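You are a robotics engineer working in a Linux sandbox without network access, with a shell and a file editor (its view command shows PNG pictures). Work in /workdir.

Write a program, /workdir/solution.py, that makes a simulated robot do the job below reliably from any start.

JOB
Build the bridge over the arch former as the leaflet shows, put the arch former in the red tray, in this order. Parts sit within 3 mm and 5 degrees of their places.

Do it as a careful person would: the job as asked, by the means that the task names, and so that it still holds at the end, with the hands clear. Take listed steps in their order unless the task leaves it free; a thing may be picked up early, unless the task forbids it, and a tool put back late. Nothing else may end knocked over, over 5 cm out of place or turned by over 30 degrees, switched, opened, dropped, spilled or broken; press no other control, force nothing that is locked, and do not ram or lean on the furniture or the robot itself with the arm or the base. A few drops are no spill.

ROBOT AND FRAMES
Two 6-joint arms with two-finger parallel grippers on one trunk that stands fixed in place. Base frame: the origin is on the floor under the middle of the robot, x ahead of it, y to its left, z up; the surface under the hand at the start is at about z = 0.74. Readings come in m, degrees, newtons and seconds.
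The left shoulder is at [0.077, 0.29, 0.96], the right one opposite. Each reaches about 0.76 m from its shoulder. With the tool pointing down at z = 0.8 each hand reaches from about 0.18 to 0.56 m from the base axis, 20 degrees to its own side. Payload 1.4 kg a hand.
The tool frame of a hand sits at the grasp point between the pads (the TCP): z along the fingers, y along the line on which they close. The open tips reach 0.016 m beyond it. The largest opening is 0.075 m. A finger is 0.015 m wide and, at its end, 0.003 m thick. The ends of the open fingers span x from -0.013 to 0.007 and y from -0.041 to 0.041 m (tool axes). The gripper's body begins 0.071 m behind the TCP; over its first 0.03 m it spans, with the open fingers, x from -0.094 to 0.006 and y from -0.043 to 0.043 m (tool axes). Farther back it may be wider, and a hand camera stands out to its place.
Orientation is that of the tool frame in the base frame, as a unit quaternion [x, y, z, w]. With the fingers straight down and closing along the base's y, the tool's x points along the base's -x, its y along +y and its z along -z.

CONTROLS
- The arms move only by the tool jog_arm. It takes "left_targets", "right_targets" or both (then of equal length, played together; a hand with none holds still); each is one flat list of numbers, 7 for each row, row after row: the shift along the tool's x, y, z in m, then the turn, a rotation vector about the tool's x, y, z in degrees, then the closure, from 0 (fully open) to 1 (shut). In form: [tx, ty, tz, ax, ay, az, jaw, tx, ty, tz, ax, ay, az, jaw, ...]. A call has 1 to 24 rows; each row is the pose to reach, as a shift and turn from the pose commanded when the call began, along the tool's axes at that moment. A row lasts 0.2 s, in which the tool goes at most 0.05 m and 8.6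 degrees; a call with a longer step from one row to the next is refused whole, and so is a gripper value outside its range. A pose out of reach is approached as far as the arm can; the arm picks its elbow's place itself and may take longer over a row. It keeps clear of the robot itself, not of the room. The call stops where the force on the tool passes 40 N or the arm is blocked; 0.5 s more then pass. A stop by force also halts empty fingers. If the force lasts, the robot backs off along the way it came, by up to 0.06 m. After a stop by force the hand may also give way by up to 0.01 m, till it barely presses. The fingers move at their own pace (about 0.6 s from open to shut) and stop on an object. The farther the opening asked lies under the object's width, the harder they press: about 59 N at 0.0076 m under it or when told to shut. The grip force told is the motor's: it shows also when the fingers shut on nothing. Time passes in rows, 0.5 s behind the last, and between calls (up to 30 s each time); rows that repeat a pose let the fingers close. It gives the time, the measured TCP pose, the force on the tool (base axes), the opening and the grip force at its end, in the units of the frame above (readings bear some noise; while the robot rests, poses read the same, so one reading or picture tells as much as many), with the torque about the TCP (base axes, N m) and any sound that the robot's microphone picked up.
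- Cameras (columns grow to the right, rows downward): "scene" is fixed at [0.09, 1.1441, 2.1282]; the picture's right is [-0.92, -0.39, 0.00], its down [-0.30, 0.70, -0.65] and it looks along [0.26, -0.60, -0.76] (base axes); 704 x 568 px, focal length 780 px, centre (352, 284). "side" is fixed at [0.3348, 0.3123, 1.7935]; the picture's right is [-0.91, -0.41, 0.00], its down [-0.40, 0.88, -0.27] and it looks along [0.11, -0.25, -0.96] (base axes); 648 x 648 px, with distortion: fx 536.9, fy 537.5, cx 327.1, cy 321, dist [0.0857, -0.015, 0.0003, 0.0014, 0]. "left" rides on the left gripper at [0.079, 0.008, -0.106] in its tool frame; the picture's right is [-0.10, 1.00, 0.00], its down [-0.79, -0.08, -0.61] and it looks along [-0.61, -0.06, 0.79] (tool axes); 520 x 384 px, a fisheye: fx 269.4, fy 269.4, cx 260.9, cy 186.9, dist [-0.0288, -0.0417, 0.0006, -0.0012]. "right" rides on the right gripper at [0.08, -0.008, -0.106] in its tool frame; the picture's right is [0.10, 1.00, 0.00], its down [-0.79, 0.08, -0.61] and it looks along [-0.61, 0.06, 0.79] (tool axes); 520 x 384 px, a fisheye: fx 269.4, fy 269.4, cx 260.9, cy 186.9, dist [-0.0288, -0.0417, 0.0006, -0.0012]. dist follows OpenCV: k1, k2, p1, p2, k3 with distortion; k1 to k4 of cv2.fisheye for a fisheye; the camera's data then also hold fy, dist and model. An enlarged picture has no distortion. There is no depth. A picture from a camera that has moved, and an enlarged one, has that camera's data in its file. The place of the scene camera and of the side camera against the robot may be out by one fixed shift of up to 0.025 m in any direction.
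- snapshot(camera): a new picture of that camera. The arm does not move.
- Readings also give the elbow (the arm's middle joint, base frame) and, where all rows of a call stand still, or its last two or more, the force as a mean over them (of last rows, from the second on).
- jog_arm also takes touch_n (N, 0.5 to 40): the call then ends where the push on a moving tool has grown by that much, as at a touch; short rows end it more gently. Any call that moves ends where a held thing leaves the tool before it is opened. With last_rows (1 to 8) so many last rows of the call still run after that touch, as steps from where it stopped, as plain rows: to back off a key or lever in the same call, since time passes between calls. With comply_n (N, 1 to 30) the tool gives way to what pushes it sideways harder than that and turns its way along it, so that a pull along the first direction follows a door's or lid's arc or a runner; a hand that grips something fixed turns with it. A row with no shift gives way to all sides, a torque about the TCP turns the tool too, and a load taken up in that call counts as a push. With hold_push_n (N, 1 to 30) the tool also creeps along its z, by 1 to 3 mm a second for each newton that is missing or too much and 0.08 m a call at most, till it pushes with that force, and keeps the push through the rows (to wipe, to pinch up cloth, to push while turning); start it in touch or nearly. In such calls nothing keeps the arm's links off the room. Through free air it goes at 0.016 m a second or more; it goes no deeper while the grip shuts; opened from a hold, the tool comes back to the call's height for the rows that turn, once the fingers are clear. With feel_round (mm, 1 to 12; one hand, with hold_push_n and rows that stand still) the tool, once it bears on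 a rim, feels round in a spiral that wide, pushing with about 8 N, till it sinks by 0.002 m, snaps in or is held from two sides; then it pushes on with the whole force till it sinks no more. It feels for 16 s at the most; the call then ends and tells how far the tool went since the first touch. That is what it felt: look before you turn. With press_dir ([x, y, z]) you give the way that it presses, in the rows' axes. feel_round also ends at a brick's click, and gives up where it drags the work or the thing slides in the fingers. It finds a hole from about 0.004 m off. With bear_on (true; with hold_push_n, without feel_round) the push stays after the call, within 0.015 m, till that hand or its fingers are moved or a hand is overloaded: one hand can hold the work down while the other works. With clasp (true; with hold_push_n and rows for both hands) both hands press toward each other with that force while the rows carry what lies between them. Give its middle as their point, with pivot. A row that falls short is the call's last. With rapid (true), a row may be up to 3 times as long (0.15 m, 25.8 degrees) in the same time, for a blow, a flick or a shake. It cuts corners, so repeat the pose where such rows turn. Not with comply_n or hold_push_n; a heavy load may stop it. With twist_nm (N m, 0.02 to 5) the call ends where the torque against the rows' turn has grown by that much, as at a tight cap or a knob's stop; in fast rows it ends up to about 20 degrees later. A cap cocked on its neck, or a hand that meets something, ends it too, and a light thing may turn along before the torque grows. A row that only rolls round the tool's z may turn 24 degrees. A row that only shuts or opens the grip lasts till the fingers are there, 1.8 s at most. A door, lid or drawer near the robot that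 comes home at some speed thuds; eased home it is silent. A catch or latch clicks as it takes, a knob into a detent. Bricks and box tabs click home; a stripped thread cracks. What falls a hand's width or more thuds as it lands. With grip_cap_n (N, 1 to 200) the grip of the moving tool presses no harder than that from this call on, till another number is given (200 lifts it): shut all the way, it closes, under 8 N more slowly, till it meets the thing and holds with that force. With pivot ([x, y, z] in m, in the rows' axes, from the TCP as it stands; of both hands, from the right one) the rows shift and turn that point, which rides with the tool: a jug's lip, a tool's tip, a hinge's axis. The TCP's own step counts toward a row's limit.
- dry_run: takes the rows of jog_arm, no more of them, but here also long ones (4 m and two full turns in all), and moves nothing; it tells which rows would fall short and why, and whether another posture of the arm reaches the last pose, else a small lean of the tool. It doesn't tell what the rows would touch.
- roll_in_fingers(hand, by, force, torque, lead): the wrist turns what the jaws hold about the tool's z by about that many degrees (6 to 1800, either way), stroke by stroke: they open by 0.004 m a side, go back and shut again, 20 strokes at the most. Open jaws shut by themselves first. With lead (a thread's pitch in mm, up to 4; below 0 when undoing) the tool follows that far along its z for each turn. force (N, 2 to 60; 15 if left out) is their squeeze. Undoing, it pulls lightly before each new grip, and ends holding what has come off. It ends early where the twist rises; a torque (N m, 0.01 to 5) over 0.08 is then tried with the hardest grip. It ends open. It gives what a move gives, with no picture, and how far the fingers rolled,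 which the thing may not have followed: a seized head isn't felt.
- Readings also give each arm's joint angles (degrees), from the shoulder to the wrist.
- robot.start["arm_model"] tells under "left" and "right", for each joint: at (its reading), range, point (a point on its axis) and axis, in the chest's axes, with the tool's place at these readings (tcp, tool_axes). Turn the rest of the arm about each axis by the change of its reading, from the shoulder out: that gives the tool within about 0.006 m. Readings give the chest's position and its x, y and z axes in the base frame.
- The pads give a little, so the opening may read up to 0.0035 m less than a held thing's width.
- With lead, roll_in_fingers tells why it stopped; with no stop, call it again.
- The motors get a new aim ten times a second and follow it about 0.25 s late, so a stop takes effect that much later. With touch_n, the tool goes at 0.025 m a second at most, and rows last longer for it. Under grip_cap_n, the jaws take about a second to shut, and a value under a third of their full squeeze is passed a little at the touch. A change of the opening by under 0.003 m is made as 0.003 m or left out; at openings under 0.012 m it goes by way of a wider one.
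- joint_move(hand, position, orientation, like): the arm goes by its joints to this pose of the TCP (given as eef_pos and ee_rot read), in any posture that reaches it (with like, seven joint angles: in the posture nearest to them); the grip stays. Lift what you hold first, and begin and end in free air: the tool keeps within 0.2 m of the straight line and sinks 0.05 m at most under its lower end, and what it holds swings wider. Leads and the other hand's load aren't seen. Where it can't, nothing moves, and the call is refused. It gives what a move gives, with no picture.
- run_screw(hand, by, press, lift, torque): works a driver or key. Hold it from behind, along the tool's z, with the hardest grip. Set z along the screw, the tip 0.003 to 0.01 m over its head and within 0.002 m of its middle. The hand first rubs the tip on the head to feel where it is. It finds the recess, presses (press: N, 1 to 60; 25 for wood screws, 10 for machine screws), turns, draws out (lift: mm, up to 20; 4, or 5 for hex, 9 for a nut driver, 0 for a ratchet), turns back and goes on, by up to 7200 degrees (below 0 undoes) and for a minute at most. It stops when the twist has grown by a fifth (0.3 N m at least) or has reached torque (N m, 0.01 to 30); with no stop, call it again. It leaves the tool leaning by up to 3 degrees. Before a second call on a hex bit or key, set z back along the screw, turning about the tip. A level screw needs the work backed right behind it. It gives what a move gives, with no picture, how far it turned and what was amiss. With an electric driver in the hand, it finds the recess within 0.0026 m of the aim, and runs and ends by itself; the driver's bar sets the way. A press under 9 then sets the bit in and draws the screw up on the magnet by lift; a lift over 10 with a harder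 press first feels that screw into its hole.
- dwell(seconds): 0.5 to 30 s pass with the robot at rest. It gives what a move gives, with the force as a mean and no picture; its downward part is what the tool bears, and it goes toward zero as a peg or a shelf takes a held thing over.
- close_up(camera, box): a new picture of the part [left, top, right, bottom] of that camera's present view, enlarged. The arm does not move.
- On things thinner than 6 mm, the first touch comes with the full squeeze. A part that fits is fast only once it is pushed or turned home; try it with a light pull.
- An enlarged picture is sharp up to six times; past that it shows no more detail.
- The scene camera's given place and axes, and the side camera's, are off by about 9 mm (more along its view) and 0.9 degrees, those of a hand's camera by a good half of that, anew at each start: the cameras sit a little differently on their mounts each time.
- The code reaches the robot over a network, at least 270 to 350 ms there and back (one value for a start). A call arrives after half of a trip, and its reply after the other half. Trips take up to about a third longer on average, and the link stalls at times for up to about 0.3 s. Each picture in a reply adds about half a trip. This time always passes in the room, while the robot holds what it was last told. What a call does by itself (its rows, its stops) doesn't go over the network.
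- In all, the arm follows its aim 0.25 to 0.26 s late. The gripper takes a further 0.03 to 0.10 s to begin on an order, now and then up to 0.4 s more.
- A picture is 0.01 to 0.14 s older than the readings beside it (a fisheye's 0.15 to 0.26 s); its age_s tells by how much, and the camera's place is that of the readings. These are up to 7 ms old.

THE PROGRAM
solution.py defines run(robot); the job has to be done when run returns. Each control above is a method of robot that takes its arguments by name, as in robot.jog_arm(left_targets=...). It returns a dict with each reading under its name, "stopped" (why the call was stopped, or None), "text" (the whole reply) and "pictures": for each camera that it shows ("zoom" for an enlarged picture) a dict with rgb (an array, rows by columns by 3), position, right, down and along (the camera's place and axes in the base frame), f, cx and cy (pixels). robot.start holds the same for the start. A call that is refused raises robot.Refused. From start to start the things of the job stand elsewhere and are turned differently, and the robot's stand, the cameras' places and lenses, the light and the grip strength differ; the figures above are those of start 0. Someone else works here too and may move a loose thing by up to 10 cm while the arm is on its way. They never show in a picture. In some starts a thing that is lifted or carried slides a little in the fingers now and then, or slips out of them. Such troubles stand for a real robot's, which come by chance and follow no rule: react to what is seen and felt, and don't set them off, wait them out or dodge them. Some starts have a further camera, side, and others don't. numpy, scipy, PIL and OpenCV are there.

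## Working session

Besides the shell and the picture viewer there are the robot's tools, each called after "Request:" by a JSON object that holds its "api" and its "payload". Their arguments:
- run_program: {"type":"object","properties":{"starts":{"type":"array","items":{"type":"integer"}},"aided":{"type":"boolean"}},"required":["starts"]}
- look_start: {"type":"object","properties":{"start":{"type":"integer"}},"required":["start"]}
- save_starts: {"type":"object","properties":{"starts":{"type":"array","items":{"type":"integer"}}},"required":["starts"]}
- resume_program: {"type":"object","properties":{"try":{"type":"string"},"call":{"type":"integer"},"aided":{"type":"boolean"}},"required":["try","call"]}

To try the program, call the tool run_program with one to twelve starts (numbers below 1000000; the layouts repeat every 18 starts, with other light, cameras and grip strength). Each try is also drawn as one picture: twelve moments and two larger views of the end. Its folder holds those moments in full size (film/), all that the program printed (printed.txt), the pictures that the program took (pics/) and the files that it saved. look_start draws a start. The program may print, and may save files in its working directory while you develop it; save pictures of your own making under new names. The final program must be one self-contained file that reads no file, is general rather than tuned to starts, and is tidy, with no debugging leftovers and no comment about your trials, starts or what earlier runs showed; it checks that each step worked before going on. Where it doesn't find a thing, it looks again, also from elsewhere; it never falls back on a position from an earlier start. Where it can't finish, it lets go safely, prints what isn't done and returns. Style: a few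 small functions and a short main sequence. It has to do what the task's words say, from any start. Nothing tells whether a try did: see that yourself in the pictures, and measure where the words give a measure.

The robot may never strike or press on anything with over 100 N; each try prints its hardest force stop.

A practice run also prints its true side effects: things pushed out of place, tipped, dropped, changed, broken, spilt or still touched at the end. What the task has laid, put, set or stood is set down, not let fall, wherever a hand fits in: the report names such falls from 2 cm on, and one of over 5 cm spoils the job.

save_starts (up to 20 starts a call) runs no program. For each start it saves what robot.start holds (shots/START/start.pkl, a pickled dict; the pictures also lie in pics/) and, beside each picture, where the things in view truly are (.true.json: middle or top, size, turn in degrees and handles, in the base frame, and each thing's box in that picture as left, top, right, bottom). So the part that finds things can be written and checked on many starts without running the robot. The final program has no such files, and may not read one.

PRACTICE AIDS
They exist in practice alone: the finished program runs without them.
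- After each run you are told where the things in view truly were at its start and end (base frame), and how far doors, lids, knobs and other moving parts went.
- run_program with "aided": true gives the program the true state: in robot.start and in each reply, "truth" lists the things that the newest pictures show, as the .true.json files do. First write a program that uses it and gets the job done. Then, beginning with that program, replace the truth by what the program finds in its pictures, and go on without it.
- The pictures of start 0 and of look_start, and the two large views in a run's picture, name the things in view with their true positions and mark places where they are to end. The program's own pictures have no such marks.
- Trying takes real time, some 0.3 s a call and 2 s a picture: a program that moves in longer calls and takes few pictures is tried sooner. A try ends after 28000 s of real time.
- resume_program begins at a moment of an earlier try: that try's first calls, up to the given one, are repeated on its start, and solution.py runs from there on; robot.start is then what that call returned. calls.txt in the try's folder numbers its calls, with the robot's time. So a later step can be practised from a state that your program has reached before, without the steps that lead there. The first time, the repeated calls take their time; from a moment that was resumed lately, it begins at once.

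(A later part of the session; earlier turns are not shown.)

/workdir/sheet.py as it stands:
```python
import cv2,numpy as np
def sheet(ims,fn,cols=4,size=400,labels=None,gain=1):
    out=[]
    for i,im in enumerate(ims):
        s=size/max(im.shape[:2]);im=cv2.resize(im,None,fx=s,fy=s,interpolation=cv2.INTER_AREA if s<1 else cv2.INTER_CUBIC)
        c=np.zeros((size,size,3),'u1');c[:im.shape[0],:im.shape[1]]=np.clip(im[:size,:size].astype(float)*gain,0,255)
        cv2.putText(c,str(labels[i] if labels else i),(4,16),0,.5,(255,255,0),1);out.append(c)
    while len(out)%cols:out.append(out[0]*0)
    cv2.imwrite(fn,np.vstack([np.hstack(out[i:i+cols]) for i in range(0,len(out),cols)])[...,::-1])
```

```bash
cd /workdir && cat src/f_plan.py src/g_cell.py src/h_hands.py
```

```text
# ---------------------------------------------------------------- ways to hold, lay down and fit the parts

class Part:
    def __init__(self, kind, T):
        self.kind, self.shape, self.T = kind, SHAPES[kind], T
        self.site, self.touch_ups = None, 0          # its place on the plate once it is built in; how often it was set right

    @property
    def body(self):
        return self.shape.body.at(self.T)

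    @property
    def middle(self):
        return apply(self.T, self.shape.middle)


# Pairs of faces to grip: the closing axis, the width, the points for the fingertips, and a cost.
GRIPS = {
    "former": [(Y, 22, [(-42, 0, 11), (-60, 0, 11), (-72, 0, 11)], 1), (X, 40, [(0, 0, 40), (0, 28, 30), (0, -28, 30)], 0)],
    "abutment": [(X, 44, [(0, 3, 19), (0, 12, 24)], 0), (Y, 65.4, [(0, 0, 15)], 5), (Z, 39.2, [(0, 0, 19.6)], 3)],
    "stone": [(X, 44, [(0, 0, 11), (0, 0, 15)], 0), (Z, 26.4, [(0, 0, 13.2), (8, 0, 13.2)], 2), (Y, 31, [(0, 0, 18), (0, 0, 22.5)], 4)],
    "pier": [(X, 44, [(0, 0, 32), (0, 0, 42)], 0.5), (Y, 25.8, [(0, 0, 30), (0, 0, 42)], 0)],
    "deck": [(X, 50, [(0, y, z) for y in (-90, -60, -30, 30, 60, 90) for z in (4, 7)], 0)],
    "lamp": [(X, 14, [(0, 0, 45)], 0), (X, 18, [(0, 0, 5)], 3)],
}
# The ways a part can lie, as the direction in its own frame that points down.
RESTS = {
    "former": [-Z, X],
    "abutment": [-Z, X, -X, Y, -Y, (0, -0.45, 0.89), (0, -0.29, 0.96)],
    "stone": [-Z, Z, (0, 0.987, -0.161), X],
    "pier": [-Z, X, Y],
    "deck": [-Z],
    "lamp": [-Z, (1, 0, 0.035)],
    "tray": [-Z],
    "plate": [-Z],
}
GRIPS["keystone"], RESTS["keystone"] = GRIPS["stone"], RESTS["stone"]
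SPARE = 16.0                     # how much wider than a part the fingers open round it


def symmetries(kind):
    return turn(Z, np.arange(0, 360, {"former": 360, "abutment": 360, "lamp": 22.5}.get(kind, 180)))


def resting(kind, down):
    """The pose of a part that lies with this direction down, its middle over the origin."""
    T = pose(rotation=Rotation.align_vectors([-Z], [down])[0].as_matrix())
    x, y, _ = apply(T, SHAPES[kind].middle)
    return pose((-x, -y, -apply(T, SHAPES[kind].body.corners)[:, 2].min())) @ T


@functools.cache
def grasps(kind):
    """Tool poses in a part's frame, with their widths and costs."""
    found = []
    for axis, width, points, cost in GRIPS[kind]:
        onto = turn(Z, 90) if axis is X else turn(X, 90) if axis is Z else np.eye(4)
        for (rank, point), lean, flip in itertools.product(enumerate(points), range(0, 360, 6), (0, 180)):
            G = shift(*point) @ onto @ turn(Y, lean) @ turn(Z, flip) @ DOWN @ shift(2, 0, -16)
            hand = Body.joined(fingers(width + 6) + [PALM, CAMERA]).at(G)
            if hand.gap(SHAPES[kind].body) > 0.9:
                off_middle = np.linalg.norm(np.cross(axis, shift(*point)[:3, 3] - SHAPES[kind].middle)) / MM
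                found.append((G, width, cost + off_middle / 30))
    return tuple(map(np.array, zip(*found)))


def upward(T):
    """The direction in which the open fingers of a hand at T slide off a part."""
    return unit(Z - T[2, 1] * T[:3, 1])


def tipped(T, degrees):
    """A part of the bridge, tipped towards the robot about its near edge."""
    return pivoted(T, T[:3, 3] - 22 * MM * X, Y, -degrees)


def twisted(part, degrees):
    """The pose that a part takes when fingers that close askew square it up: on the bridge it tips, elsewhere it turns."""
    if part.T[2, 3] > PLATE_Z + 20 * MM:
        return tipped(part.T, abs(degrees))
    return pivoted(part.T, part.middle, Z, degrees)


class Move:
    """A part taken up with one grasp (its index among `grasps`) and put down at `goal`."""

    def __init__(self, arm, part, twist, symmetry, index):
        self.arm, self.part, self.twist, self.symmetry = arm, part, twist, symmetry
        self.grasp, self.width = grasps(part.kind)[0][index], grasps(part.kind)[1][index]
        self.opening = OPEN if twist else min(OPEN, self.width + SPARE)
        self.goal, self.last, self.in_the_way, self.hands = None, False, [], []

    @property
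    def tool(self):
        return twisted(self.part, self.twist) @ self.symmetry @ self.grasp


class Planner:
    """Finds the cheapest way from some parts to some goals, over regrasps on the table where no single grasp does it."""

    HAND_CORNERS = np.vstack([b.corners for b in fingers(50) + [PALM, CAMERA]])
    REGRASP, CLEARING = 10.0, 25.0

    def __init__(self, arms, fixed, loose):
        self.arms, self.loose = arms, loose
        bodies = [fixed] + [part.body for part in loose]
        self.obstacles = Body.joined(bodies)
        self.first_solid = np.cumsum([0] + [len(b.corner_counts) for b in bodies[:-1]])

    def reach_costs(self, kind, poses):
        """For each pose of the part, the cost of each arm's grasps as far as reach and the table's top decide it."""
        G, _, base = grasps(kind)
        up = np.einsum("ni,gij->ngj", poses[:, 2], G)
        lowest = functools.reduce(np.minimum, (up[..., :3] @ corner for corner in self.HAND_CORNERS)) + up[..., 3]
        n, g = np.nonzero((lowest > TABLE_Z + MM) & (up[..., 2] < 0.1) & (abs(up[..., 1]) < 0.4))
        T = poses[n] @ G[g]
        costs = np.full((len(poses), len(self.arms), len(G)), np.inf)
        for a, arm in enumerate(self.arms):
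            costs[n, a, g] = base[g] + arm.effort(T)
        return costs.reshape(len(poses), -1)

    def crowding(self, hand, part):
        """The cost of the hand being where it is, and the loose parts that would have to go first."""
        gaps = np.minimum.reduceat(hand.gaps(self.obstacles), self.first_solid)
        others = [(gap, other) for gap, other in zip(gaps[1:], self.loose) if other is not part]
        in_the_way = [other for gap, other in others if gap < 3]
        tightest = min([gaps[0] + 3] + [gap for gap, _ in others if gap >= 3])
        return np.inf if gaps[0] < 1 else 0.6 * max(0, 9 - tightest) + self.CLEARING * len(in_the_way), in_the_way

    def first_move(self, parts, goals, goal_costs, stages, twists=(0,)):
        kind = parts[0].kind
        G, widths, _ = grasps(kind)
        starts = list(itertools.product(parts, twists, symmetries(kind)))
        poses = np.concatenate([[twisted(part, twist) @ S for part, twist, S in starts], goals, stages])
        costs = self.reach_costs(kind, poses)
        at_start, at_goal, at_stage = np.split(costs, np.cumsum([len(starts), len(goals)]))
        at_start += np.array([[abs(twist)] for _, twist, _ in starts])
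        at_goal += goal_costs[:, None]
        checked = {}
        while way := self.cheapest(at_start, at_goal, at_stage):
            (start, k), (goal, _) = way[:2]
            move = Move(self.arms[k // len(G)], *starts[start], k % len(G))
            if all(key in checked for key in way):
                move.goal, move.last = poses[goal], len(way) == 2
                move.hands = [checked[key][0] for key in way]
                move.in_the_way = [other for key in way for other in checked[key][1]]
                return move
            for node, k in set(way) - set(checked):
                arm, g = self.arms[k // len(G)], k % len(G)
                opening = move.opening if node == start else min(OPEN, widths[g] + SPARE)
                hand = arm.body(poses[node] @ G[g], [widths[g], opening])
                extra, in_the_way = self.crowding(hand, move.part)
                if node == start and move.twist and arm.body(move.tool, OPEN).gap(move.part.body) < 2:
                    extra = np.inf
                costs[node, k] += extra
                checked[node, k] = hand, in_the_way

    def cheapest(self, at_start, at_goal, at_stage):
        """The (pose, grasp) pairs at which the part is taken up and put down on the cheapest way."""
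        holding, lying = [at_goal.min(0)], []
        for _ in range(3 if len(at_stage) else 0):
            if (at_start + holding[-1]).min() < self.REGRASP * len(holding):
                break
            lying.append(self.REGRASP + (at_stage + holding[-1]).min(1))
            holding.append((at_stage + lying[-1][:, None]).min(0))
        totals = np.array([at_start + h for h in holding])
        if not np.isfinite(totals.min()):
            return None
        regrasps, start, k = np.unravel_index(totals.argmin(), totals.shape)
        way = [(start, k)]
        for level in reversed(range(regrasps)):
            stage = (at_stage[:, k] + lying[level]).argmin()
            node = len(at_start) + len(at_goal) + stage
            way.append((node, k))
            k = (at_stage[stage] + holding[level]).argmin()
            way.append((node, k))
        return way + [(len(at_start) + at_goal[:, k].argmin(), k)]


# ---------------------------------------------------------------- the table and what is known to stand on it

CELL = 4.0                       # mm, the grain of maps of the table


def footprint(body, origin, size):
    """A map, with rows along y, of where the body's lower solids stand."""
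    cells = np.zeros(size, np.uint8)
    for solid in body.solids():
        if solid[:, 2].min() < TABLE_Z + 70 * MM:
            cv2.fillConvexPoly(cells, cv2.convexHull(((solid[:, :2] / MM - origin) / CELL).round().astype(np.int32)), 1)
    return cells


class Cell:
    def __init__(self, robot):
        self.arms = [Arm(robot, name) for name in ("left", "right")]
        self.plate, self.parts = None, []

    def of_kind(self, kind):
        return [part for part in self.parts if part.kind == kind]

    def built(self):
        return [part for part in self.parts if part.site is not None]

    def loose(self):
        return [part for part in self.parts if part.site is None and part.kind != "tray"]

    def place(self, site):
        return self.plate.T @ site.T

    def bodies(self, without=None):
        return [part.body for part in [self.plate] + self.parts if part and part is not without]

    def fixed(self, without=None):
        """The table, the plate, the leaflet behind it, the tray and the bridge as far as it stands."""
        parts = [part for part in [self.plate] + self.built() + self.of_kind("tray") if part is not without]
        return Body.joined([TABLE, LEAFLET.at(self.plate.T)] + [part.body for part in parts])

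    def bridge(self, without=None):
        """The plate with what is built on it, as one shape."""
        return Shape([(colour, apply(inv(self.plate.T) @ part.T, corners) / MM) for part in [self.plate] + self.built()
                      if part is not without for colour, corners in part.shape.solids], self.plate.shape.lines)

    def stages(self, part, downs, avoid=()):
        """Roomy poses for laying the part on the table: some well-spread ones for each yaw and each direction that is to point down."""
        x0, y0, _ = self.plate.T[:3, 3] / MM
        x, y = np.meshgrid(np.arange(max(x0 - 280, 220), 620, CELL), np.arange(y0 - 460, y0 + 460, CELL))
        taken = footprint(Body.joined(self.bodies(without=part) + list(avoid)), (x[0, 0], y[0, 0]), x.shape)
        room = cv2.distanceTransform(1 - taken, cv2.DIST_L2, 3) * CELL
        stages = []
        for down, yaw in itertools.product(downs, range(0, 360, 15)):
            T = turn(Z, yaw) @ resting(part.kind, down)
            least = cv2.erode(room, footprint(part.shape.body.at(T), (-38 * CELL, -38 * CELL), (77, 77)), borderValue=0)
            merit = np.where(least > 14, np.minimum(least, 50) - abs(y - y0) / 25 - abs(x - 400) / 25, -np.inf)
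            for _ in range(10):
                if np.isfinite(merit.max()):
                    best = np.unravel_index(merit.argmax(), merit.shape)
                    stages.append(shift(x[best], y[best], TABLE_Z / MM) @ T)
                    merit[np.hypot(x - x[best], y - y[best]) < 70] = -np.inf
        return np.reshape(stages, (-1, 4, 4))

    def easiest(self, arms, tools, costs, opening, least=2):
        """The arm and the index of the tool pose that cost least, among those that leave the hand clear; else None."""
        obstacles = Body.joined([self.fixed()] + [part.body for part in self.loose() if part is not arms[0].part])
        costs = np.array([costs + arm.effort(tools, least) for arm in arms])
        for a, i in zip(*np.unravel_index(np.argsort(costs, None)[:np.isfinite(costs).sum()], costs.shape)):
            if arms[a].body(tools[i], opening).gap(obstacles) > least / 2:
                return arms[a], i
        return None


# ---------------------------------------------------------------- going about, taking up and letting go

HEADROOM = Body.of(box((100, 1300), (-1000, 1000), (640, TABLE_Z / MM + 60)))
RAISE = np.array([0, -1, 0, 1, 0, 0])
LYING = (5, 5, 1.5, 0.7, 0.7, 5)                  # how far a part on the table may be from where it was last seen


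def go(cell, arm, T):
    """Takes the hand to T by the joints, as high as it needs to keep clear of all things."""
    obstacles = Body.joined([HEADROOM, LEAFLET.at(cell.plate.T), *cell.bodies(without=arm.part)] if cell.plate else [HEADROOM])
    load = [arm.part.shape.body.at(arm.held)] if arm.part else []
    start, end = joint_angles(arm.side, arm.aim)[0], arm.joints(T)

    @functools.cache
    def leg(a, b):
        far = apart(*frames(arm.side, np.array([a, b]))[-1])
        length = far[0] + 2 * far[1]
        q = np.linspace(a, b, int(length / 25) + 3)
        gaps = [arm.body(tool, arm.width, load).gap(obstacles) for tool in arm.true_pose(frames(arm.side, q)[-1], arm.errors)]
        cramped = np.clip(-arm.trunk_room(frames(arm.side, q)[-1]), 0, None)
        return length * (1 + np.mean(np.clip(25 - np.array(gaps), 0, None) ** 2 + cramped ** 2) / 10)

    def raised(q, degrees):
        return tuple(np.clip(q + RAISE * degrees, *LIMITS.T))

    ways = [[tuple(start), raised(start, a), raised(end, b), tuple(end)] for a, b in itertools.product((0, 6, 13, 24), repeat=2)]
    if stopped := arm.follow(min(ways, key=lambda way: sum(map(leg, way, way[1:])))[1:]):
        raise Trouble(f"the {arm.name} arm was stopped on its way: {stopped}")


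def park(cell, arm):
    parking = shift(290, 500 * arm.side, 1000) @ turn(Z, 40 * arm.side) @ DOWN
    if apart(arm.tool, parking)[0] > 60:
        go(cell, arm, parking)


def travel(cell, arm, T):
    """Goes to T once the other arm is out of the way."""
    park(cell, next(other for other in cell.arms if other is not arm))
    go(cell, arm, T)


def backed(T, distance):
    return pose(upward(T) * distance * MM) @ T


def find_again(cell, arm, part):
    """Updates a lying part's pose from a close look."""
    fit = Fit(part.shape, part.T, arm.look(part.body.corners, 25), LYING, arm.blockers() + cell.bodies(without=part))
    note("lying", part, fit)
    if fit.score < 0.45:
        raise Trouble(f"the {part.kind} is not where it was seen")
    part.T = fit.T


def check_grip(move):
    if not -5 < move.arm.width - move.width < 3:
        raise Trouble(f"the fingers are {move.arm.width:.0f} mm apart, which does not suit the {move.part.kind}")


def check_hold(cell, move, view):
    """Measures how the held part sits in the fingers."""
    arm, part = move.arm, move.part
    fit = best_fit(part.shape, arm.tool @ arm.held, view, (1.5, 1.5), arm.blockers() + cell.bodies(without=part))
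    note("held", part, fit)
    if fit.score < 0.4:
        raise Trouble(f"the {part.kind} does not show in the fingers")
    part.T, arm.held = fit.T, inv(arm.tool) @ fit.T


def close_on(cell, move):
    """Brings the fingers round the part and shuts them. Gives False where the part turns out to lie otherwise than planned."""
    arm, part, planned = move.arm, move.part, move.tool
    arm.opening = move.opening
    travel(cell, arm, backed(move.tool, 50))
    for distance in (16, 0):
        find_again(cell, arm, part)
        if (np.array(apart(planned, move.tool)) > 8).any():
            return False
        if arm.move(backed(move.tool, distance), pace=8 if distance else 4) or apart(arm.tool, backed(move.tool, distance))[0] > 5:
            raise Trouble(f"the fingers met something on their way to the {part.kind}")
    arm.grip(0, touching=True)
    if not -5 < arm.width - move.width < 3:
        let_go(arm, move.opening)
        raise Trouble(f"the fingers did not close flat on the {part.kind}")
    arm.part, arm.held = part, inv(arm.tool) @ move.tool @ inv(move.grasp)
    return True


def let_go(arm, opening):
    """Opens the fingers and lifts them clear."""
    arm.part = None
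    arm.grip(opening, rows=4, touching=True)
    arm.move(backed(arm.tool, 45), pace=6)


def set_down(arm, goal, opening):
    arm.move(shift(z=-1.5) @ goal @ inv(arm.held), pace=5, touching=True)
    arm.part.T = goal
    let_go(arm, opening)


def lay_down(cell, move):
    """Lays the held part at the move's goal, on the table or in the tray."""
    arm = move.arm
    travel(cell, arm, shift(z=45) @ move.goal @ inv(arm.held))
    check_grip(move)
    check_hold(cell, move, arm.look(move.part.body.corners, 20))
    if move.last:
        tray = cell.of_kind("tray")[0]
        before = tray.T
        find_again(cell, arm, tray)
        move.goal = tray.T @ inv(before) @ move.goal
    tool = move.goal @ inv(arm.held)
    if not cell.easiest([arm], tool[None], 0, [arm.width, move.opening], least=-2):
        raise Trouble(f"the {move.part.kind} sits too far askew in the fingers")
    set_down(arm, move.goal, move.opening)


def put_aside(cell, arm):
    """Lays whatever the fingers hold on a free spot of the table, the way it hangs."""
    part, opening = arm.part, min(OPEN, arm.width + SPARE)
    stages = cell.stages(part, [-part.T[2, :3]])
    hand = apply(stages @ inv(arm.held), Planner.HAND_CORNERS)[..., 2].min(-1)
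    stages = shift(z=np.clip((TABLE_Z - hand) / MM + 3, 0, None)) @ stages
    choice = cell.easiest([arm], stages @ inv(arm.held), apart(stages, part.T)[0] / 100, opening)
    if not choice:
        raise Trouble(f"there is no room to lay the {part.kind} down")
    travel(cell, arm, shift(z=45) @ stages[choice[1]] @ inv(arm.held))
    set_down(arm, stages[choice[1]], opening)
```

```bash
cd /workdir && cat src/j_job.py
```

```text
# ---------------------------------------------------------------- the bridge, in the leaflet's order

Site = collections.namedtuple("Site", "rank kind T")
SITES = [Site(rank, *entry) for rank, entry in enumerate([
    ("former", np.eye(4)),
    *(("abutment", shift(0, 99.3 * s, -6) @ turn(Z, 90 - 90 * s)) for s in (1, -1)),
    *(("stone", shift(z=-12.6) @ turn(X, angle * s) @ shift(z=73.1)) for angle in (54, 36, 18) for s in (1, -1)),
    ("keystone", shift(z=60.5)),
    *(("pier", shift(0, 117 * s, 33.2)) for s in (1, -1)),
    ("deck", shift(z=88.8)),
    ("lamp", shift(z=96.8))])]
TILTS = {"abutment": range(3, 18, 2), "stone": range(0, 23, 2), "keystone": range(0, 23, 2), "deck": range(0, 23, 2)}


def goals_for(kind, T):
    """Poses for letting go of a part whose place is T, and their costs.

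    Far from the robot the hand cannot close along x, so a part goes in near edge first; a stone at the crown can also be
    held by its upper edges and slide the last few mm.
    """
    tilts = np.array(TILTS.get(kind, [0]))
    goals, costs = tipped(T, tilts), tilts * (tilts / 6 if kind == "abutment" else 1.0)
    if "stone" in kind and T[2, 2] > 0.9:
        drops = np.arange(8, 15, 2)
        goals, costs = np.concatenate([goals, T @ shift(z=drops)]), np.r_[costs, drops]
    return (goals[:, None] @ symmetries(kind)).reshape(-1, 4, 4), np.repeat(costs, len(symmetries(kind)))


def plan(cell, parts, goals, costs, patience=2):
    """The next move on the way to the goals; it takes another part aside where that one is in the way."""
    planner = Planner(cell.arms, cell.fixed(without=parts[0]), cell.loose())
    for rests, twist in ((1, 0), (1, 30), (4, 42)):
        twists = range(-twist, twist + 1, 6) if parts[0].site is None else [0]
        move = planner.first_move(parts, goals, costs, cell.stages(parts[0], RESTS[parts[0].kind][:rests]), twists)
        if move:
            break
    else:
        raise Trouble(f"no grasp takes the {parts[0].kind} there")
    if not move.in_the_way:
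        return move
    if not patience:
        raise Trouble(f"the {move.in_the_way[0].kind} is in the way")
    return plan_aside(cell, move.in_the_way[0], move.hands + [move.part.shape.body.at(move.goal)], patience - 1)


def rests_for(part):
    return RESTS[part.kind][:1 if part.T[2, 2] > 0.9 else None]


def plan_aside(cell, part, avoid=(), patience=2):
    stages = cell.stages(part, rests_for(part), [*avoid, part.body])
    if not len(stages):
        raise Trouble(f"there is no room to lay the {part.kind} aside")
    move = plan(cell, [part], stages, apart(stages, part.T)[0] / 100, patience)
    move.last = False
    return move


def walled_in(cell, part):
    """Whether the bridge will bar the way to the part by the time that it is needed."""
    if part.kind == "former" or part.middle[0] < cell.plate.middle[0] or part.middle[2] > PLATE_Z + 25 * MM:
        return False
    if abs(part.middle[1] - cell.plate.middle[1]) > 0.3:
        return False
    needed = max(site.rank for site in SITES if site.kind == part.kind)
    bridge = [SHAPES[site.kind].body.at(cell.place(site)) for site in SITES[:needed]]
    stages = cell.stages(part, rests_for(part))
    return not Planner(cell.arms, Body.joined([cell.fixed()] + bridge), []).first_move([part], stages, np.zeros(len(stages)), stages[:0])


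# ---------------------------------------------------------------- checking the bridge and setting it right

SEATED = (2, 1, 0.7, 0.7, 0.7, 1)                 # how far a part that went in well may be from its place


def surroundings(cell, site):
    return apply(cell.place(site), box((-45, 45), (-55, 55), (-20, 20)) * MM)


def sight_bridge(cell, arm, view, without=None):
    """The step from where the bridge is mapped to where this arm sees it from here."""
    others = [part.body for part in cell.parts if part.site is None or part is without]
    fit = best_fit(cell.bridge(without), cell.plate.T, view, (2, 0.5), arm.blockers() + others)
    note("bridge", cell.plate, fit)
    if fit.score < 0.35:
        raise Trouble("the bridge does not show where it stood")
    if fit.count > 150:
        arm.learn_landmark(cell.plate.T, fit)
    before, view.T = view.T, arm.tool @ arm.mount
    return view.T @ inv(before) @ fit.T @ inv(cell.plate.T)


def miss(cell, part):
    """How far a built part's middle lies from its place, and how the part is turned."""
    middle = pose(part.shape.middle)
    return between(cell.place(part.site) @ middle, part.T @ middle) * [1, 1, 1, 1, 1, part.kind != "lamp"]


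def seated(cell, part):
    """Whether a part bears on what it should. The stones and the former can still slide across the bridge."""
    limits = {"former": (99, 3, 3, 3, 3, 3), "stone": (99, 3, 2.5, 4.5, 2.5, 3.5), "keystone": (99, 3, 2, 4.5, 2.5, 3.5),
              "abutment": (2.5, 2.5, 2, 2.5, 2.5, 3)}.get(part.kind, (3, 3, 3.5, 4, 4, 4))
    return (abs(miss(cell, part)) < limits).all()


def review(cell, arm, parts, doubted=None):
    """Measures where built parts sit, and gives those that should show there and do not."""
    view = arm.look(np.vstack([surroundings(cell, part.site) for part in parts]))
    seen, unseen = sight_bridge(cell, arm, view, without=doubted), []
    for part in parts:
        place, blockers = cell.place(part.site), [body.at(seen) for body in cell.bodies(without=part)]
        guess = part.T if seated(cell, part) else place
        fit = best_fit(part.shape, seen @ guess, view, SEATED, arm.blockers() + blockers, (1, 3, 8))
        note("built", part, fit)
        if fit.score < 0.45 or fit.count < 40:
            unseen += [part] * (fit.count >= 40 or part is doubted)
            continue
        part.T = inv(seen) @ fit.T
        trace("SITS", label(part), miss(cell, part), round(fit.score, 2), fit.count, seated(cell, part))
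        if seated(cell, part):
            part.T = moved(place, miss(cell, part)[:3] * ["stone" in part.kind or part.kind == "former", part.kind == "former", 0])
    truth(cell)
    return unseen


def look_closer(cell, part):
    """Measures a built part from other sides; forgets it where it does not show from any."""
    arm = cell.arms[0 if part.middle[1] > 0 else 1]
    for lean, yaw in ((30, 0), (15, 50), (50, 20)):
        look_over(cell, arm, part.middle / MM, lean, yaw, distance=210)
        if not review(cell, arm, [part], part):
            return
    cell.parts.remove(part)
    raise Trouble(f"the {part.kind} does not show at its place")


def check_work(cell, arm, part):
    """Measures a part that the hand has just left, and the stones beside it."""
    near = [other for other in cell.built() if "stone" in other.kind and 0 < np.linalg.norm(other.middle - part.middle) < 40 * MM]
    if part in review(cell, arm, [part] + near, part):
        look_closer(cell, part)


def inspect(cell):
    """Measures all that is built, each half with the arm on its side."""
    for arm in cell.arms:
        parts = [part for part in cell.built() if part.site.T[1, 3] * arm.side >= 0]
        if parts:
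            look_over(cell, arm, apply(cell.plate.T, np.array([0, 55 * arm.side, 60]) * MM) / MM, 25, 15, distance=250)
            for part in review(cell, arm, parts):
                trace("UNSEEN", label(part))
                look_closer(cell, part)


def approach(cell, part, tools, costs, opening):
    """Brings the best suited hand to one of the tool poses at the bridge; gives the arm and its sighting of the bridge."""
    choice = cell.easiest(cell.arms, tools, costs, opening)
    if not choice:
        return None, None
    arm, tool = choice[0], tools[choice[1]]
    arm.opening = opening
    travel(cell, arm, backed(tool, 40))
    arm.move(sight_bridge(cell, arm, arm.look(surroundings(cell, part.site))) @ tool, pace=5)
    return arm, sight_bridge(cell, arm, arm.look(surroundings(cell, part.site)), without=part)


def nudge(cell, part):
    """Slides a stone across the bridge to its place: one finger pushes it as the hand closes."""
    place, side = cell.place(part.site), np.sign(miss(cell, part)[0])
    G, widths, costs = grasps(part.kind)
    tilts, across = np.arange(0, 46, 5), widths == 44
    face = apply(place, part.shape.middle + side * 22 * MM * X)
    tools = pivoted(shift(-4 * side) @ place, face, Y, -tilts)[:, None] @ G[across]
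    arm, seen = approach(cell, part, tools.reshape(-1, 4, 4), (tilts[:, None] / 4 + costs[across]).ravel(), OPEN)
    if arm:
        stone, finger = part.shape.body.at(inv(arm.tool) @ seen @ place), np.sign(arm.tool[0, 1]) * side
        clear = [w for w in np.arange(47, OPEN - 3, 0.25) if FINGERS[finger].at(shift(y=finger * w / 2)).gap(stone) > 0]
        trace("NUDGE", label(part), miss(cell, part)[0], arm.name, clear[:1], np.degrees(np.arcsin(arm.tool[2, 1])))
        arm.grip(min(clear, default=OPEN), rows=4, touching=True)
        trace("  width", arm.width)
        let_go(arm, OPEN)
    return arm


def press(cell, part):
    """Seats a stone that stands proud with the tips of the shut fingers."""
    leans, yaws = np.mgrid[0:61:10, -90:91:30].reshape(2, -1)
    tools = pose(apply(part.T, 34 * MM * Z)) @ turn(Y, -leans) @ turn(Z, yaws) @ DOWN @ shift(z=-16)
    arm, seen = approach(cell, part, tools, leans / 20, 0)
    if arm:
        place = seen @ cell.place(part.site)
        depth = Body.joined(fingers(0)).at(arm.tool).gap(part.shape.body.at(place)) + 3.5
        trace("PRESS", label(part), miss(cell, part), arm.name, depth)
        arm.move(moved(arm.tool, -depth * place[:3, 2]), pace=2.5, touching=True)
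        trace("  lag", between(arm.aim, arm.read))
        arm.move(backed(arm.tool, 45), pace=6)
        arm.grip(OPEN)
    return arm


def misfits(cell):
    return [part for part in cell.built() if not seated(cell, part) or "stone" in part.kind and abs(miss(cell, part)[0]) > 1.7]


def set_right(cell, part):
    """Tries the gentlest remedy for a part that is out of place; the last is to take it up anew."""
    part.touch_ups += 1
    arm, distance, angle = None, *np.linalg.norm(miss(cell, part).reshape(2, 3), axis=1)
    if "stone" in part.kind and seated(cell, part) and distance < 10:
        arm = nudge(cell, part)
    elif "stone" in part.kind and distance < 7 and angle < 12 and part.touch_ups < 3:
        arm = press(cell, part)
    if arm:
        return check_work(cell, arm, part)
    look_closer(cell, part)
    if not seated(cell, part) and all(other.body.gap(part.body) > 3 for other in cell.built() if other.site.rank > part.site.rank):
        trace("REPICK", label(part))
        part.site = None
    elif part in misfits(cell):
        part.touch_ups += 1


# ---------------------------------------------------------------- building

SEARCH = [(0, 0, 0), (0, 0, 0), (2, 0, 0), (-2, 0, 0), (0, 2, 0), (0, -2, 0), (0, 0, 0.9), (0, 0, -0.9)]     # x, y, yaw


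def way_in(site, goal):
    """The poses by which a part goes the last bit: the first is just clear of what it meets, the last is where it is let go."""
    kind, outward = site.kind, np.sign(site.T[1, 3])
    if kind == "abutment":       # the near inner corner dips into the pocket and slides up against its walls; then the rest follows
        corner, tilt = apply(goal, np.array([-22 * outward, -32.7, 0]) * MM), np.degrees(np.arcsin(abs(goal[2, 0])))
        steep = pivoted(goal, corner, Y, min(0, tilt - 5))
        dipped = pivoted(steep, corner, X, 3.5 * outward)
        return [shift(x, y * outward, z) @ T for x, y, z, T in ((2.2, 2.2, 10, dipped), (2.2, 2.2, 1.5, dipped), (-3, -3, 1.5, dipped),
                                                                (-3, -2, 0.5, steep), (-1.5, -0.5, -1, goal))]
    if kind == "stone":          # it leans on the steeper of the two faces that bear it
        bias = outward * (36 - np.degrees(np.arccos(site.T[2, 2]))) / 36
        return [shift(z=6) @ goal, shift(0, 1.2 * bias, 1) @ goal]
    return [shift(z=z) @ goal for z in {"former": (8, 0.5), "keystone": (8, -1), "lamp": (14, -2)}.get(kind, (12, -2))]


def build_in(cell, move, site):
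    """Sets the held part in its place on the bridge and looks whether it sits there."""
    arm, part = move.arm, move.part

    def sight(known=None):
        check_grip(move)
        view = arm.look(np.vstack([part.body.corners, surroundings(cell, site)]), 20)
        seen = known if known is not None and part.kind == "deck" else sight_bridge(cell, arm, view)
        check_hold(cell, move, view)
        return seen

    beside = shift(-70, 0, 30) if part.kind == "deck" else shift(z=35)       # from above, the deck hides the bridge
    travel(cell, arm, beside @ move.goal @ inv(arm.held))
    seen, (goals, costs) = sight(), goals_for(part.kind, cell.place(site))
    room = np.array([arm.room(np.array(way_in(site, goal)) @ inv(arm.held)).min() for goal in goals])
    costs = np.where(apart(goals, move.goal)[1] < 30, costs + 10 * np.clip(1 - room, 0, None), np.inf)
    choice = cell.easiest([arm], goals @ inv(arm.held), costs, [move.width, move.opening], least=0.4)
    if not choice:
        raise Trouble(f"the {part.kind} sits too far askew in the fingers")
    goal = goals[choice[1]]
    trace("  goal", between(cell.place(site), goal), room[choice[1]])
    way = way_in(site, goal)
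    for x, y, yaw in SEARCH:
        arm.move(seen @ way[0] @ inv(arm.held), pace=6)
        seen = sight(seen)
        trace("hover miss", between(seen @ way[0], part.T))
        first, *rest = [moved(seen @ T, [x, y, 0, 0, 0, yaw]) @ inv(arm.held) for T in way]
        arm.settle(first)
        for T in rest:
            arm.move(T, pace=2.5, touching=True)
            trace("  lag", between(arm.aim, arm.read))
        seen = sight(seen)
        proud = (part.body.corners - part.shape.body.at(seen @ goal).corners)[:, 2].max() / MM
        trace("end miss", between(seen @ way[-1], part.T), round(proud, 1))
        if proud < 4 or "stone" in part.kind:
            break
    else:
        raise Trouble(f"the {part.kind} does not go in")
    if "stone" in part.kind or part.kind == "former":
        axes = np.array([1, part.kind == "former", 0])
        off = between(part.T, seen @ way[-1])[:3] * axes
        if np.linalg.norm(off) > 0.5:
            arm.aim = arm.read
            arm.settle(moved(arm.tool, off), axes)
    let_go(arm, move.opening)
    part.site, part.T = site, cell.place(site)
    check_work(cell, arm, part)


def draw_out(cell, move):
    """Slides the held former out from under the arch, lightly pressed on the plate."""
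    arm, former = move.arm, move.part
    left = miss(cell, former)[0] + 60
    start = arm.tool
    for x, pace in ((0, 2), (left - 16, 3), (left, 6)):
        stopped = arm.move(shift(-x, 0, -1) @ start, pace=pace, touching=True)
        trace("  lag", between(arm.aim, arm.read))
        if stopped:
            let_go(arm, move.opening)
            raise Trouble(f"drawing out the former was stopped: {stopped}")
    former.site = None


def carry_out(cell, move, site=None):
    """Takes the move's part up, and builds it in at the site or lays it down."""
    trace("MOVE", describe(move))
    move.arm.failed.append(move.tool)
    if close_on(cell, move):
        if move.part.site is not None:
            draw_out(cell, move)
        move.arm.move(shift(z=30) @ move.arm.tool, pace=6)
        check_grip(move)
        if move.last and site is not None:
            build_in(cell, move, site)
        else:
            lay_down(cell, move)
    move.arm.failed.pop()


def fill(cell, site):
    """Does the next move towards having a part at the site."""
    kind = site.kind
    place = SHAPES[kind].body.at(cell.place(site))
    there = sorted((part for part in cell.loose() if part.body.gap(place) < 0), key=lambda part: -part.middle[2])
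    aside = [part for part in there[:1] if part.kind != kind] or [part for part in cell.loose() if walled_in(cell, part)]
    if aside:
        carry_out(cell, plan_aside(cell, aside[0]))
    else:
        parts = there[:1] or [part for part in cell.loose() if part.kind == kind]
        carry_out(cell, plan(cell, parts, *goals_for(kind, cell.place(site))), site)


def empty_sites(cell, sites):
    return [site for site in sites if not any(part.site is site for part in cell.parts)]


def build(cell, sites):
    """Fills the sites in their order, and looks over the whole at the end."""
    inspected = False
    for _ in range(70):
        keep(cell)
        if wrong := [part for part in misfits(cell) if part.touch_ups < 4]:
            set_right(cell, wrong[0])
        elif empty := empty_sites(cell, sites):
            fill(cell, empty[0])
        elif inspected:
            return
        else:
            inspect(cell)
            inspected = True
    raise Trouble("the building makes no headway")


def in_tray(cell):
    return any((abs(apply(inv(tray.T), former.body.corners)[:, :2]) < np.array([94, 79]) * MM).all()
               for former in cell.of_kind("former") for tray in cell.of_kind("tray"))


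def remove_former(cell):
    """Draws the former out and lays it in the tray."""
    former, tray = cell.of_kind("former")[0], cell.of_kind("tray")[0]
    for _ in range(8):
        keep(cell)
        if in_tray(cell):
            return
        inside = turn(Z, np.arange(0, 360, 10)) @ shift(16, 0, 4)
        spare = (np.array([91, 76]) - abs(apply(inside, former.shape.body.corners)[..., :2]).max(1) / MM).min(1)
        move = plan(cell, [former], tray.T @ inside[spare > 4], 0.4 * np.clip(10 - spare[spare > 4], 0, None))
        carry_out(cell, move)
        find_again(cell, move.arm, former)
    raise Trouble("the former does not get into the tray")


def free_hands(cell):
    """Lifts both hands, lays down what they hold and opens them."""
    for arm in cell.arms:
        arm.move(backed(arm.tool, 30), pace=6)
        if arm.part and arm.width > 2:
            put_aside(cell, arm)
        arm.part = None
        arm.grip(OPEN)


def persevere(cell, job, *arguments):
    """Does a job; after trouble it frees the hands, finds everything anew and goes on."""
    for attempt in range(7):
        try:
            if attempt:
                free_hands(cell)
                inspect(cell)
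                survey(cell)
            return job(cell, *arguments)
        except Trouble as trouble:
            trace("TROUBLE", trouble)
            last = trouble
    raise last


def do_job(cell):
    if len(cell.built()) < 13 and not in_tray(cell) and not any(p.kind == "deck" for p in cell.built()):
        persevere(cell, build, SITES[:-2])
    if any(p.kind == "former" for p in cell.built()):
        persevere(cell, build, SITES)
    persevere(cell, remove_former)
    inspect(cell)
    for arm in cell.arms:
        park(cell, arm)
```

```bash
cd /workdir && cat src/i_find.py; cat lg.sh; cat fits.py
```

```text
# ---------------------------------------------------------------- finding things

KIT = {"tray": 1, "deck": 1, "former": 1, "abutment": 2, "pier": 2, "keystone": 1, "stone": 6, "lamp": 1}     # large things first
TRUST = 0.52


def colour_maps(view):
    """Where each of the kit's colours shows, judged against the grey of the table."""
    image = np.log(cv2.GaussianBlur(view.image, (0, 0), 1) + 2)
    pale = image[(np.ptp(image, axis=2) < 0.25) & (image[..., 1] >= np.percentile(image[..., 1], 60))]
    red, green, blue = np.moveaxis(image - (np.median(pale, 0) if len(pale) else 0), -1, 0)
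    warm, cool, dark = red - green, blue - green, ndimage.grey_closing(green, 101) - green
    return {"tan": (warm - cool > 0.09) & (warm > -0.02) & (warm < 0.22), "orange": (warm > 0.2) & (cool < -0.4),
            "red": (warm > 0.45) & (cool > -0.4), "grey": (warm - cool < 0.07) & (abs(warm) < 0.12) & (dark > 0.2),
            "slate": (abs(warm) < 0.2) & (abs(cool) < 0.25) & (dark > 0.7), "bottle": (warm < -0.05) & (green < -0.35),
            "green": warm < -0.08}


def silhouette(view, solids, margin=0):
    mask = np.zeros(view.image.shape[:2], np.uint8)
    for solid in solids:
        pixels, depth = view.project(solid)
        if depth.min() > 0.01:
            cv2.fillConvexPoly(mask, cv2.convexHull(pixels.round().astype(np.int32)), 1)
    return cv2.dilate(mask, np.ones((2 * margin + 1,) * 2, np.uint8)) > 0


class Search:
    """The search for one kind of thing in a wide picture, among the known bodies."""

    UNSEEN = 0.3                 # what a point counts that is covered or outside the picture

    def __init__(self, view, kind, known):
        self.view, self.shape, self.known = view, SHAPES[kind], known
        self.colour = self.shape.solids[0][0]
        self.inside = np.vstack([corners.mean(0) + share * (corners[::len(corners) // 8] - corners.mean(0))
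                                 for own, corners in self.shape.solids[:2] if own == self.colour for share in (0.8, 0.45)])
        self.covered = silhouette(view, [solid for body in known for solid in body.solids()
                                         if solid[:, 2].max() > PLATE_Z + 2 * MM or kind == "lamp"], 3)
        self.coloured = np.where(self.covered, self.UNSEEN, colour_maps(view)[self.colour])
        edges = cv2.Canny(cv2.GaussianBlur(view.image, (0, 0), 1.2).astype(np.uint8), 12, 30)
        self.to_edge = cv2.distanceTransform(255 - edges, cv2.DIST_L2, 3)

    def sample(self, picture, points, beyond):
        u, v = np.moveaxis(self.view.project(points)[0].round().astype(int), -1, 0)
        within = (u >= 0) & (v >= 0) & (u < self.view.size[0]) & (v < self.view.size[1])
        return np.where(within, picture[v * within, u * within], beyond)

    def rim(self, rest):
        """Points along the edges that show from above."""
        shape = self.shape
        upper = (np.maximum(shape.left @ rest[2, :3], shape.right @ rest[2, :3]) > 0.7) & ~shape.smooth
        marks = np.r_[0, np.cumsum(np.linalg.norm(shape.end - shape.start, axis=1)[upper] ** 0.5)]
        ends = np.stack([shape.start[upper], shape.end[upper]], 1).reshape(-1, 3)
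        return np.column_stack([np.interp(np.linspace(0, marks[-1], 32), np.repeat(marks, 2)[1:-1], end) for end in ends.T])

    def guesses(self, rest, area, yaws):
        """Poses of the thing, lying as `rest` somewhere in the area (mm), that suit the colours and edges, with their merits."""
        radius = np.ptp(self.shape.body.corners, axis=0).max() / 2 / MM
        step = np.clip(radius / 9, 3, 7)
        places = shift(*np.meshgrid(np.arange(*area[0], step), np.arange(*area[1], step)))[..., :3, 3].reshape(-1, 3)
        middles = places + apply(rest, self.shape.middle)
        scale = MM * self.view.f / self.view.project(middles)[1]
        likely = (self.sample(self.coloured, middles, 0) == 1) & (self.sample(self.to_edge, middles, 0) < radius * scale)
        places, blur, rim = places[likely, None], step * scale[likely, None], self.rim(rest)
        for T in turn(Z, np.arange(*yaws, step / radius / DEG)) @ rest:
            colour = self.sample(self.coloured, places + apply(T, self.inside), self.UNSEEN).mean(1)
            good = colour > 0.55
            merits = colour[good] + np.exp(-(self.sample(self.to_edge, places[good] + apply(T, rim), 99) / blur[good]) ** 2).mean(1)
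            yield pose(places[good, 0][merits > 1.1]) @ T, merits[merits > 1.1]

    def fits(self, ways, spread, count):
        """Fits of the best guesses that differ from each other."""
        poses, merits = map(np.concatenate, zip(*(guess for way in ways for guess in self.guesses(*way))))
        corners = apply(poses, self.inside[:8])
        for _ in range(count):
            if merits.any():
                best = merits.argmax()
                merits[np.linalg.norm(corners - corners[best], axis=2).max(1) < 14 * MM] = 0
                yield Fit(self.shape, poses[best].copy(), self.view, spread, self.known)

    def evidence(self, T):
        """How well the colour fills the silhouette at T and ends with it, times the share of it that shows; and that share."""
        share = np.mean(self.sample(self.covered, apply(T, self.inside), True) == 0)
        own, others = ([apply(T, corners) for colour, corners in self.shape.solids if (colour == self.colour) == same] for same in (1, 0))
        inside = silhouette(self.view, own) & ~silhouette(self.view, others) & ~self.covered
        ring = silhouette(self.view, own + others, 8) & ~silhouette(self.view, own + others, 2) & ~self.covered
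        if not (inside.any() and ring.any()):
            return 0.0, 0.0
        shadows = 0.4 if self.colour == "grey" else 0        # they have the colour of the grey parts
        return share * (self.coloured[inside].mean() - max(0, self.coloured[ring].mean() - shadows)), share


def finds(searches, ways, spread, count):
    """Fits from each picture, the most trusted first; trust needs clear edges there and the right colours in all pictures."""
    def trust(fit):
        evidence, share = np.sum([search.evidence(fit.T) for search in searches], 0)
        return np.sqrt(fit.score * max(0, evidence) / (share + 0.3))
    return sorted(((trust(fit), fit) for search in searches for fit in search.fits(ways, spread, count)), key=lambda find: -find[0])


def look_over(cell, arm, target, lean=0, yaw=0, roll=0, distance=330):
    """Takes the hand camera to where it sees the target (mm) ahead of the fingers."""
    leans, backs = np.meshgrid(lean + np.arange(-15, 41, 5), np.arange(0, 200, 20))
    R = turn(X, -arm.side * roll) @ turn(Y, -leans.ravel()) @ turn(Z, -arm.side * yaw) @ DOWN
    sight = R[:, :3, :3] @ [-np.sin(18 * DEG), 0, np.cos(18 * DEG)]
    T = shift(-backs.ravel()) @ pose((target - sight * distance) * MM) @ R @ pose(-arm.mount[:3, 3])
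    lack = np.maximum.reduce([15 - arm.room(T), 10 - arm.trunk_room(T), 880 - T[:, 2, 3] / MM]).clip(0)
    travel(cell, arm, T[np.argmin(10 * lack + abs(leans.ravel() - lean) + backs.ravel() / 2)])


def wide_view(arm):
    return arm.look(apply(arm.tool @ arm.mount, box((-1, 1), (-1, 1), [1])))


def find_plate(cell, arm):
    for x, y, yaw in ((530, -40, 10), (530, 200, 0), (530, -280, 0), (400, 0, 30), (650, 0, 30)):
        look_over(cell, arm, (x, y, TABLE_Z / MM), 15, yaw, distance=420)
        way = shift(z=PLATE_Z / MM), ((300, 800), (-500, 500)), (-20, 20)
        for trust, fit in finds([Search(wide_view(arm), "plate", arm.blockers())], [way], (15, 3), 6):
            if trust > 0.3 and fit.score > 0.5:
                note(f"found {trust:.2f}", Part("plate", fit.T), fit)
                return fit
    raise Trouble("the plate does not show")


def calibrate(cell, arm):
    """Learns the camera's place on the hand from the fingers, and the arm's errors from the plate."""
    for opening in (45, OPEN):
        arm.grip(opening)
        view = arm.look(apply(arm.tool, box((-40, 6), (-45, 45), (-25, 16)) * MM))
        view.T = arm.mount
        fit = Fit(finger_outline(arm.width), np.eye(4), view, (np.sqrt(arm.covariance[15, 15]) + 0.3, 0.5))
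        trace("finger", round(fit.score, 2))
        if fit.score > 0.5:
            arm.learn_mount(fit)
    fit = find_plate(cell, arm)
    cell.plate = cell.plate or Part("plate", pose([*fit.T[:2, 3], PLATE_Z]))
    arm.learn_landmark(cell.plate.T, fit)
    target, sightings = cell.plate.middle / MM, 0
    for lean, yaw, roll in ((15, 0, 0), (25, 45, 0), (20, 65, 30), (45, 20, -15), (20, -70, 10), (10, -30, -15)):
        look_over(cell, arm, target, lean, yaw, roll, distance=270)
        fit = best_fit(cell.plate.shape, cell.plate.T, arm.look(cell.plate.body.corners), (4, 1), arm.blockers())
        note("plate", cell.plate, fit)
        if fit.score > 0.38:
            arm.learn_landmark(cell.plate.T, fit)
            sightings += 1
    if sightings < 3:
        raise Trouble(f"the {arm.name} hand's camera does not see the plate well")
    trace("errors", arm.errors, arm.trim(arm.errors))


def ways_to_lie(kind, plate, thorough):
    """Where and how to search for a kind of part: on the table or on the plate; the former also half on both."""
    x, y, _ = plate[:3, 3] / MM
    table, top = ((x - 300, x + 170), (y - 620, y + 620)), ((x - 95, x + 45), (y - 150, y + 150))
    downs = RESTS[kind][:None if thorough else 1]
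    tilted = [(0.23 * np.cos(a), 0.23 * np.sin(a), -1) for a in np.arange(0, 360, 45) * DEG] if kind == "former" else []
    return [(shift(z=z / MM) @ resting(kind, down), area, (0, 360 / len(symmetries(kind)) if down is downs[0] else 360))
            for z, area, options in ((TABLE_Z, table, downs + tilted), (PLATE_Z, top, downs)) for down in options]


def identify(cell, views, thorough):
    """Fills the cell's list of parts from wide pictures; gives the kinds of which some are missing."""
    cell.parts = [part for part in cell.parts if part.site is not None]
    for kind, count in KIT.items():
        ways, spread = ways_to_lie(kind, cell.plate.T, thorough), (5, 5) if kind == "former" else LYING
        wanted = count - len(cell.of_kind(kind))
        searches = [Search(view, kind, hand + cell.bodies()) for view, hand in views if wanted]
        for trust, fit in finds(searches, ways, spread, 2 * wanted + 3):
            part, eye = Part(kind, fit.T), fit.view.T[:3, 3]
            seen_already = any(other.body.hides((2 * part.middle - eye)[None], eye)[0] for other in cell.of_kind(kind))
            overlaps = any(part.body.gap(other.body) < -5 for other in cell.parts)
            if trust > TRUST and len(cell.of_kind(kind)) < count and not seen_already and not overlaps:
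                note(f"found {trust:.2f}", part, fit)
                cell.parts.append(part)
            elif not seen_already and not overlaps:
                trace("runner-up", kind, f"{trust:.2f}")
                break
    return [kind for kind, count in KIT.items() if len(cell.of_kind(kind)) < count]


def survey(cell):
    """Finds the tray and all parts that are not built in; looks again from elsewhere while some are missing."""
    views = []
    for stations in ([(-200, 130, 0, 0), (-20, 130, 15, 0), (-20, 390, 15, 0), (-200, 390, 0, 0)],
                     [(-170, 20, 0, -40), (60, 60, 30, 30), (60, 300, 20, -30), (-60, 520, 5, 30), (-200, 500, 0, -50), (-170, 260, 0, 50)]):
        for arm in cell.arms:
            for x, y, lean, yaw in stations:
                look_over(cell, arm, cell.plate.T[:3, 3] / MM + [x, y * arm.side, -16], lean, yaw)
                views.append((wide_view(arm), arm.blockers()))
            park(cell, arm)
        missing = identify(cell, views, thorough=False) and identify(cell, views, thorough=True)
        if not missing:
            return
        trace("MISSING", missing)
    raise Trouble(f"not found: {', '.join(missing)}")
#!/bin/bash
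# lg.sh RUN [pattern]: log without chatter
awk '/MOVE/{p=1} p' /workdir/runs/$1*/log.txt | grep -v -e restless -e '\^\^' -e '~~' | grep -E "${2:-.}" | sed -E 's/ +/ /g'
import sys,glob,cv2,numpy as np
from sheet import sheet
d=glob.glob(f'/workdir/runs/{sys.argv[1]}*')[0];ns=[]
for a in sys.argv[2:]:
    ns+=list(range(int(a.split('-')[0]),int(a.split('-')[1])+1)) if '-' in a else [int(a)]
ims=[cv2.imread(f'{d}/fits/{n:03d}.jpg') for n in ns];ims=[i[...,::-1] for i in ims if i is not None]
sheet(ims,'/tmp/s.png',min(len(ims),4 if len(ims)>6 else 3),400 if len(ims)>6 else 520)
```

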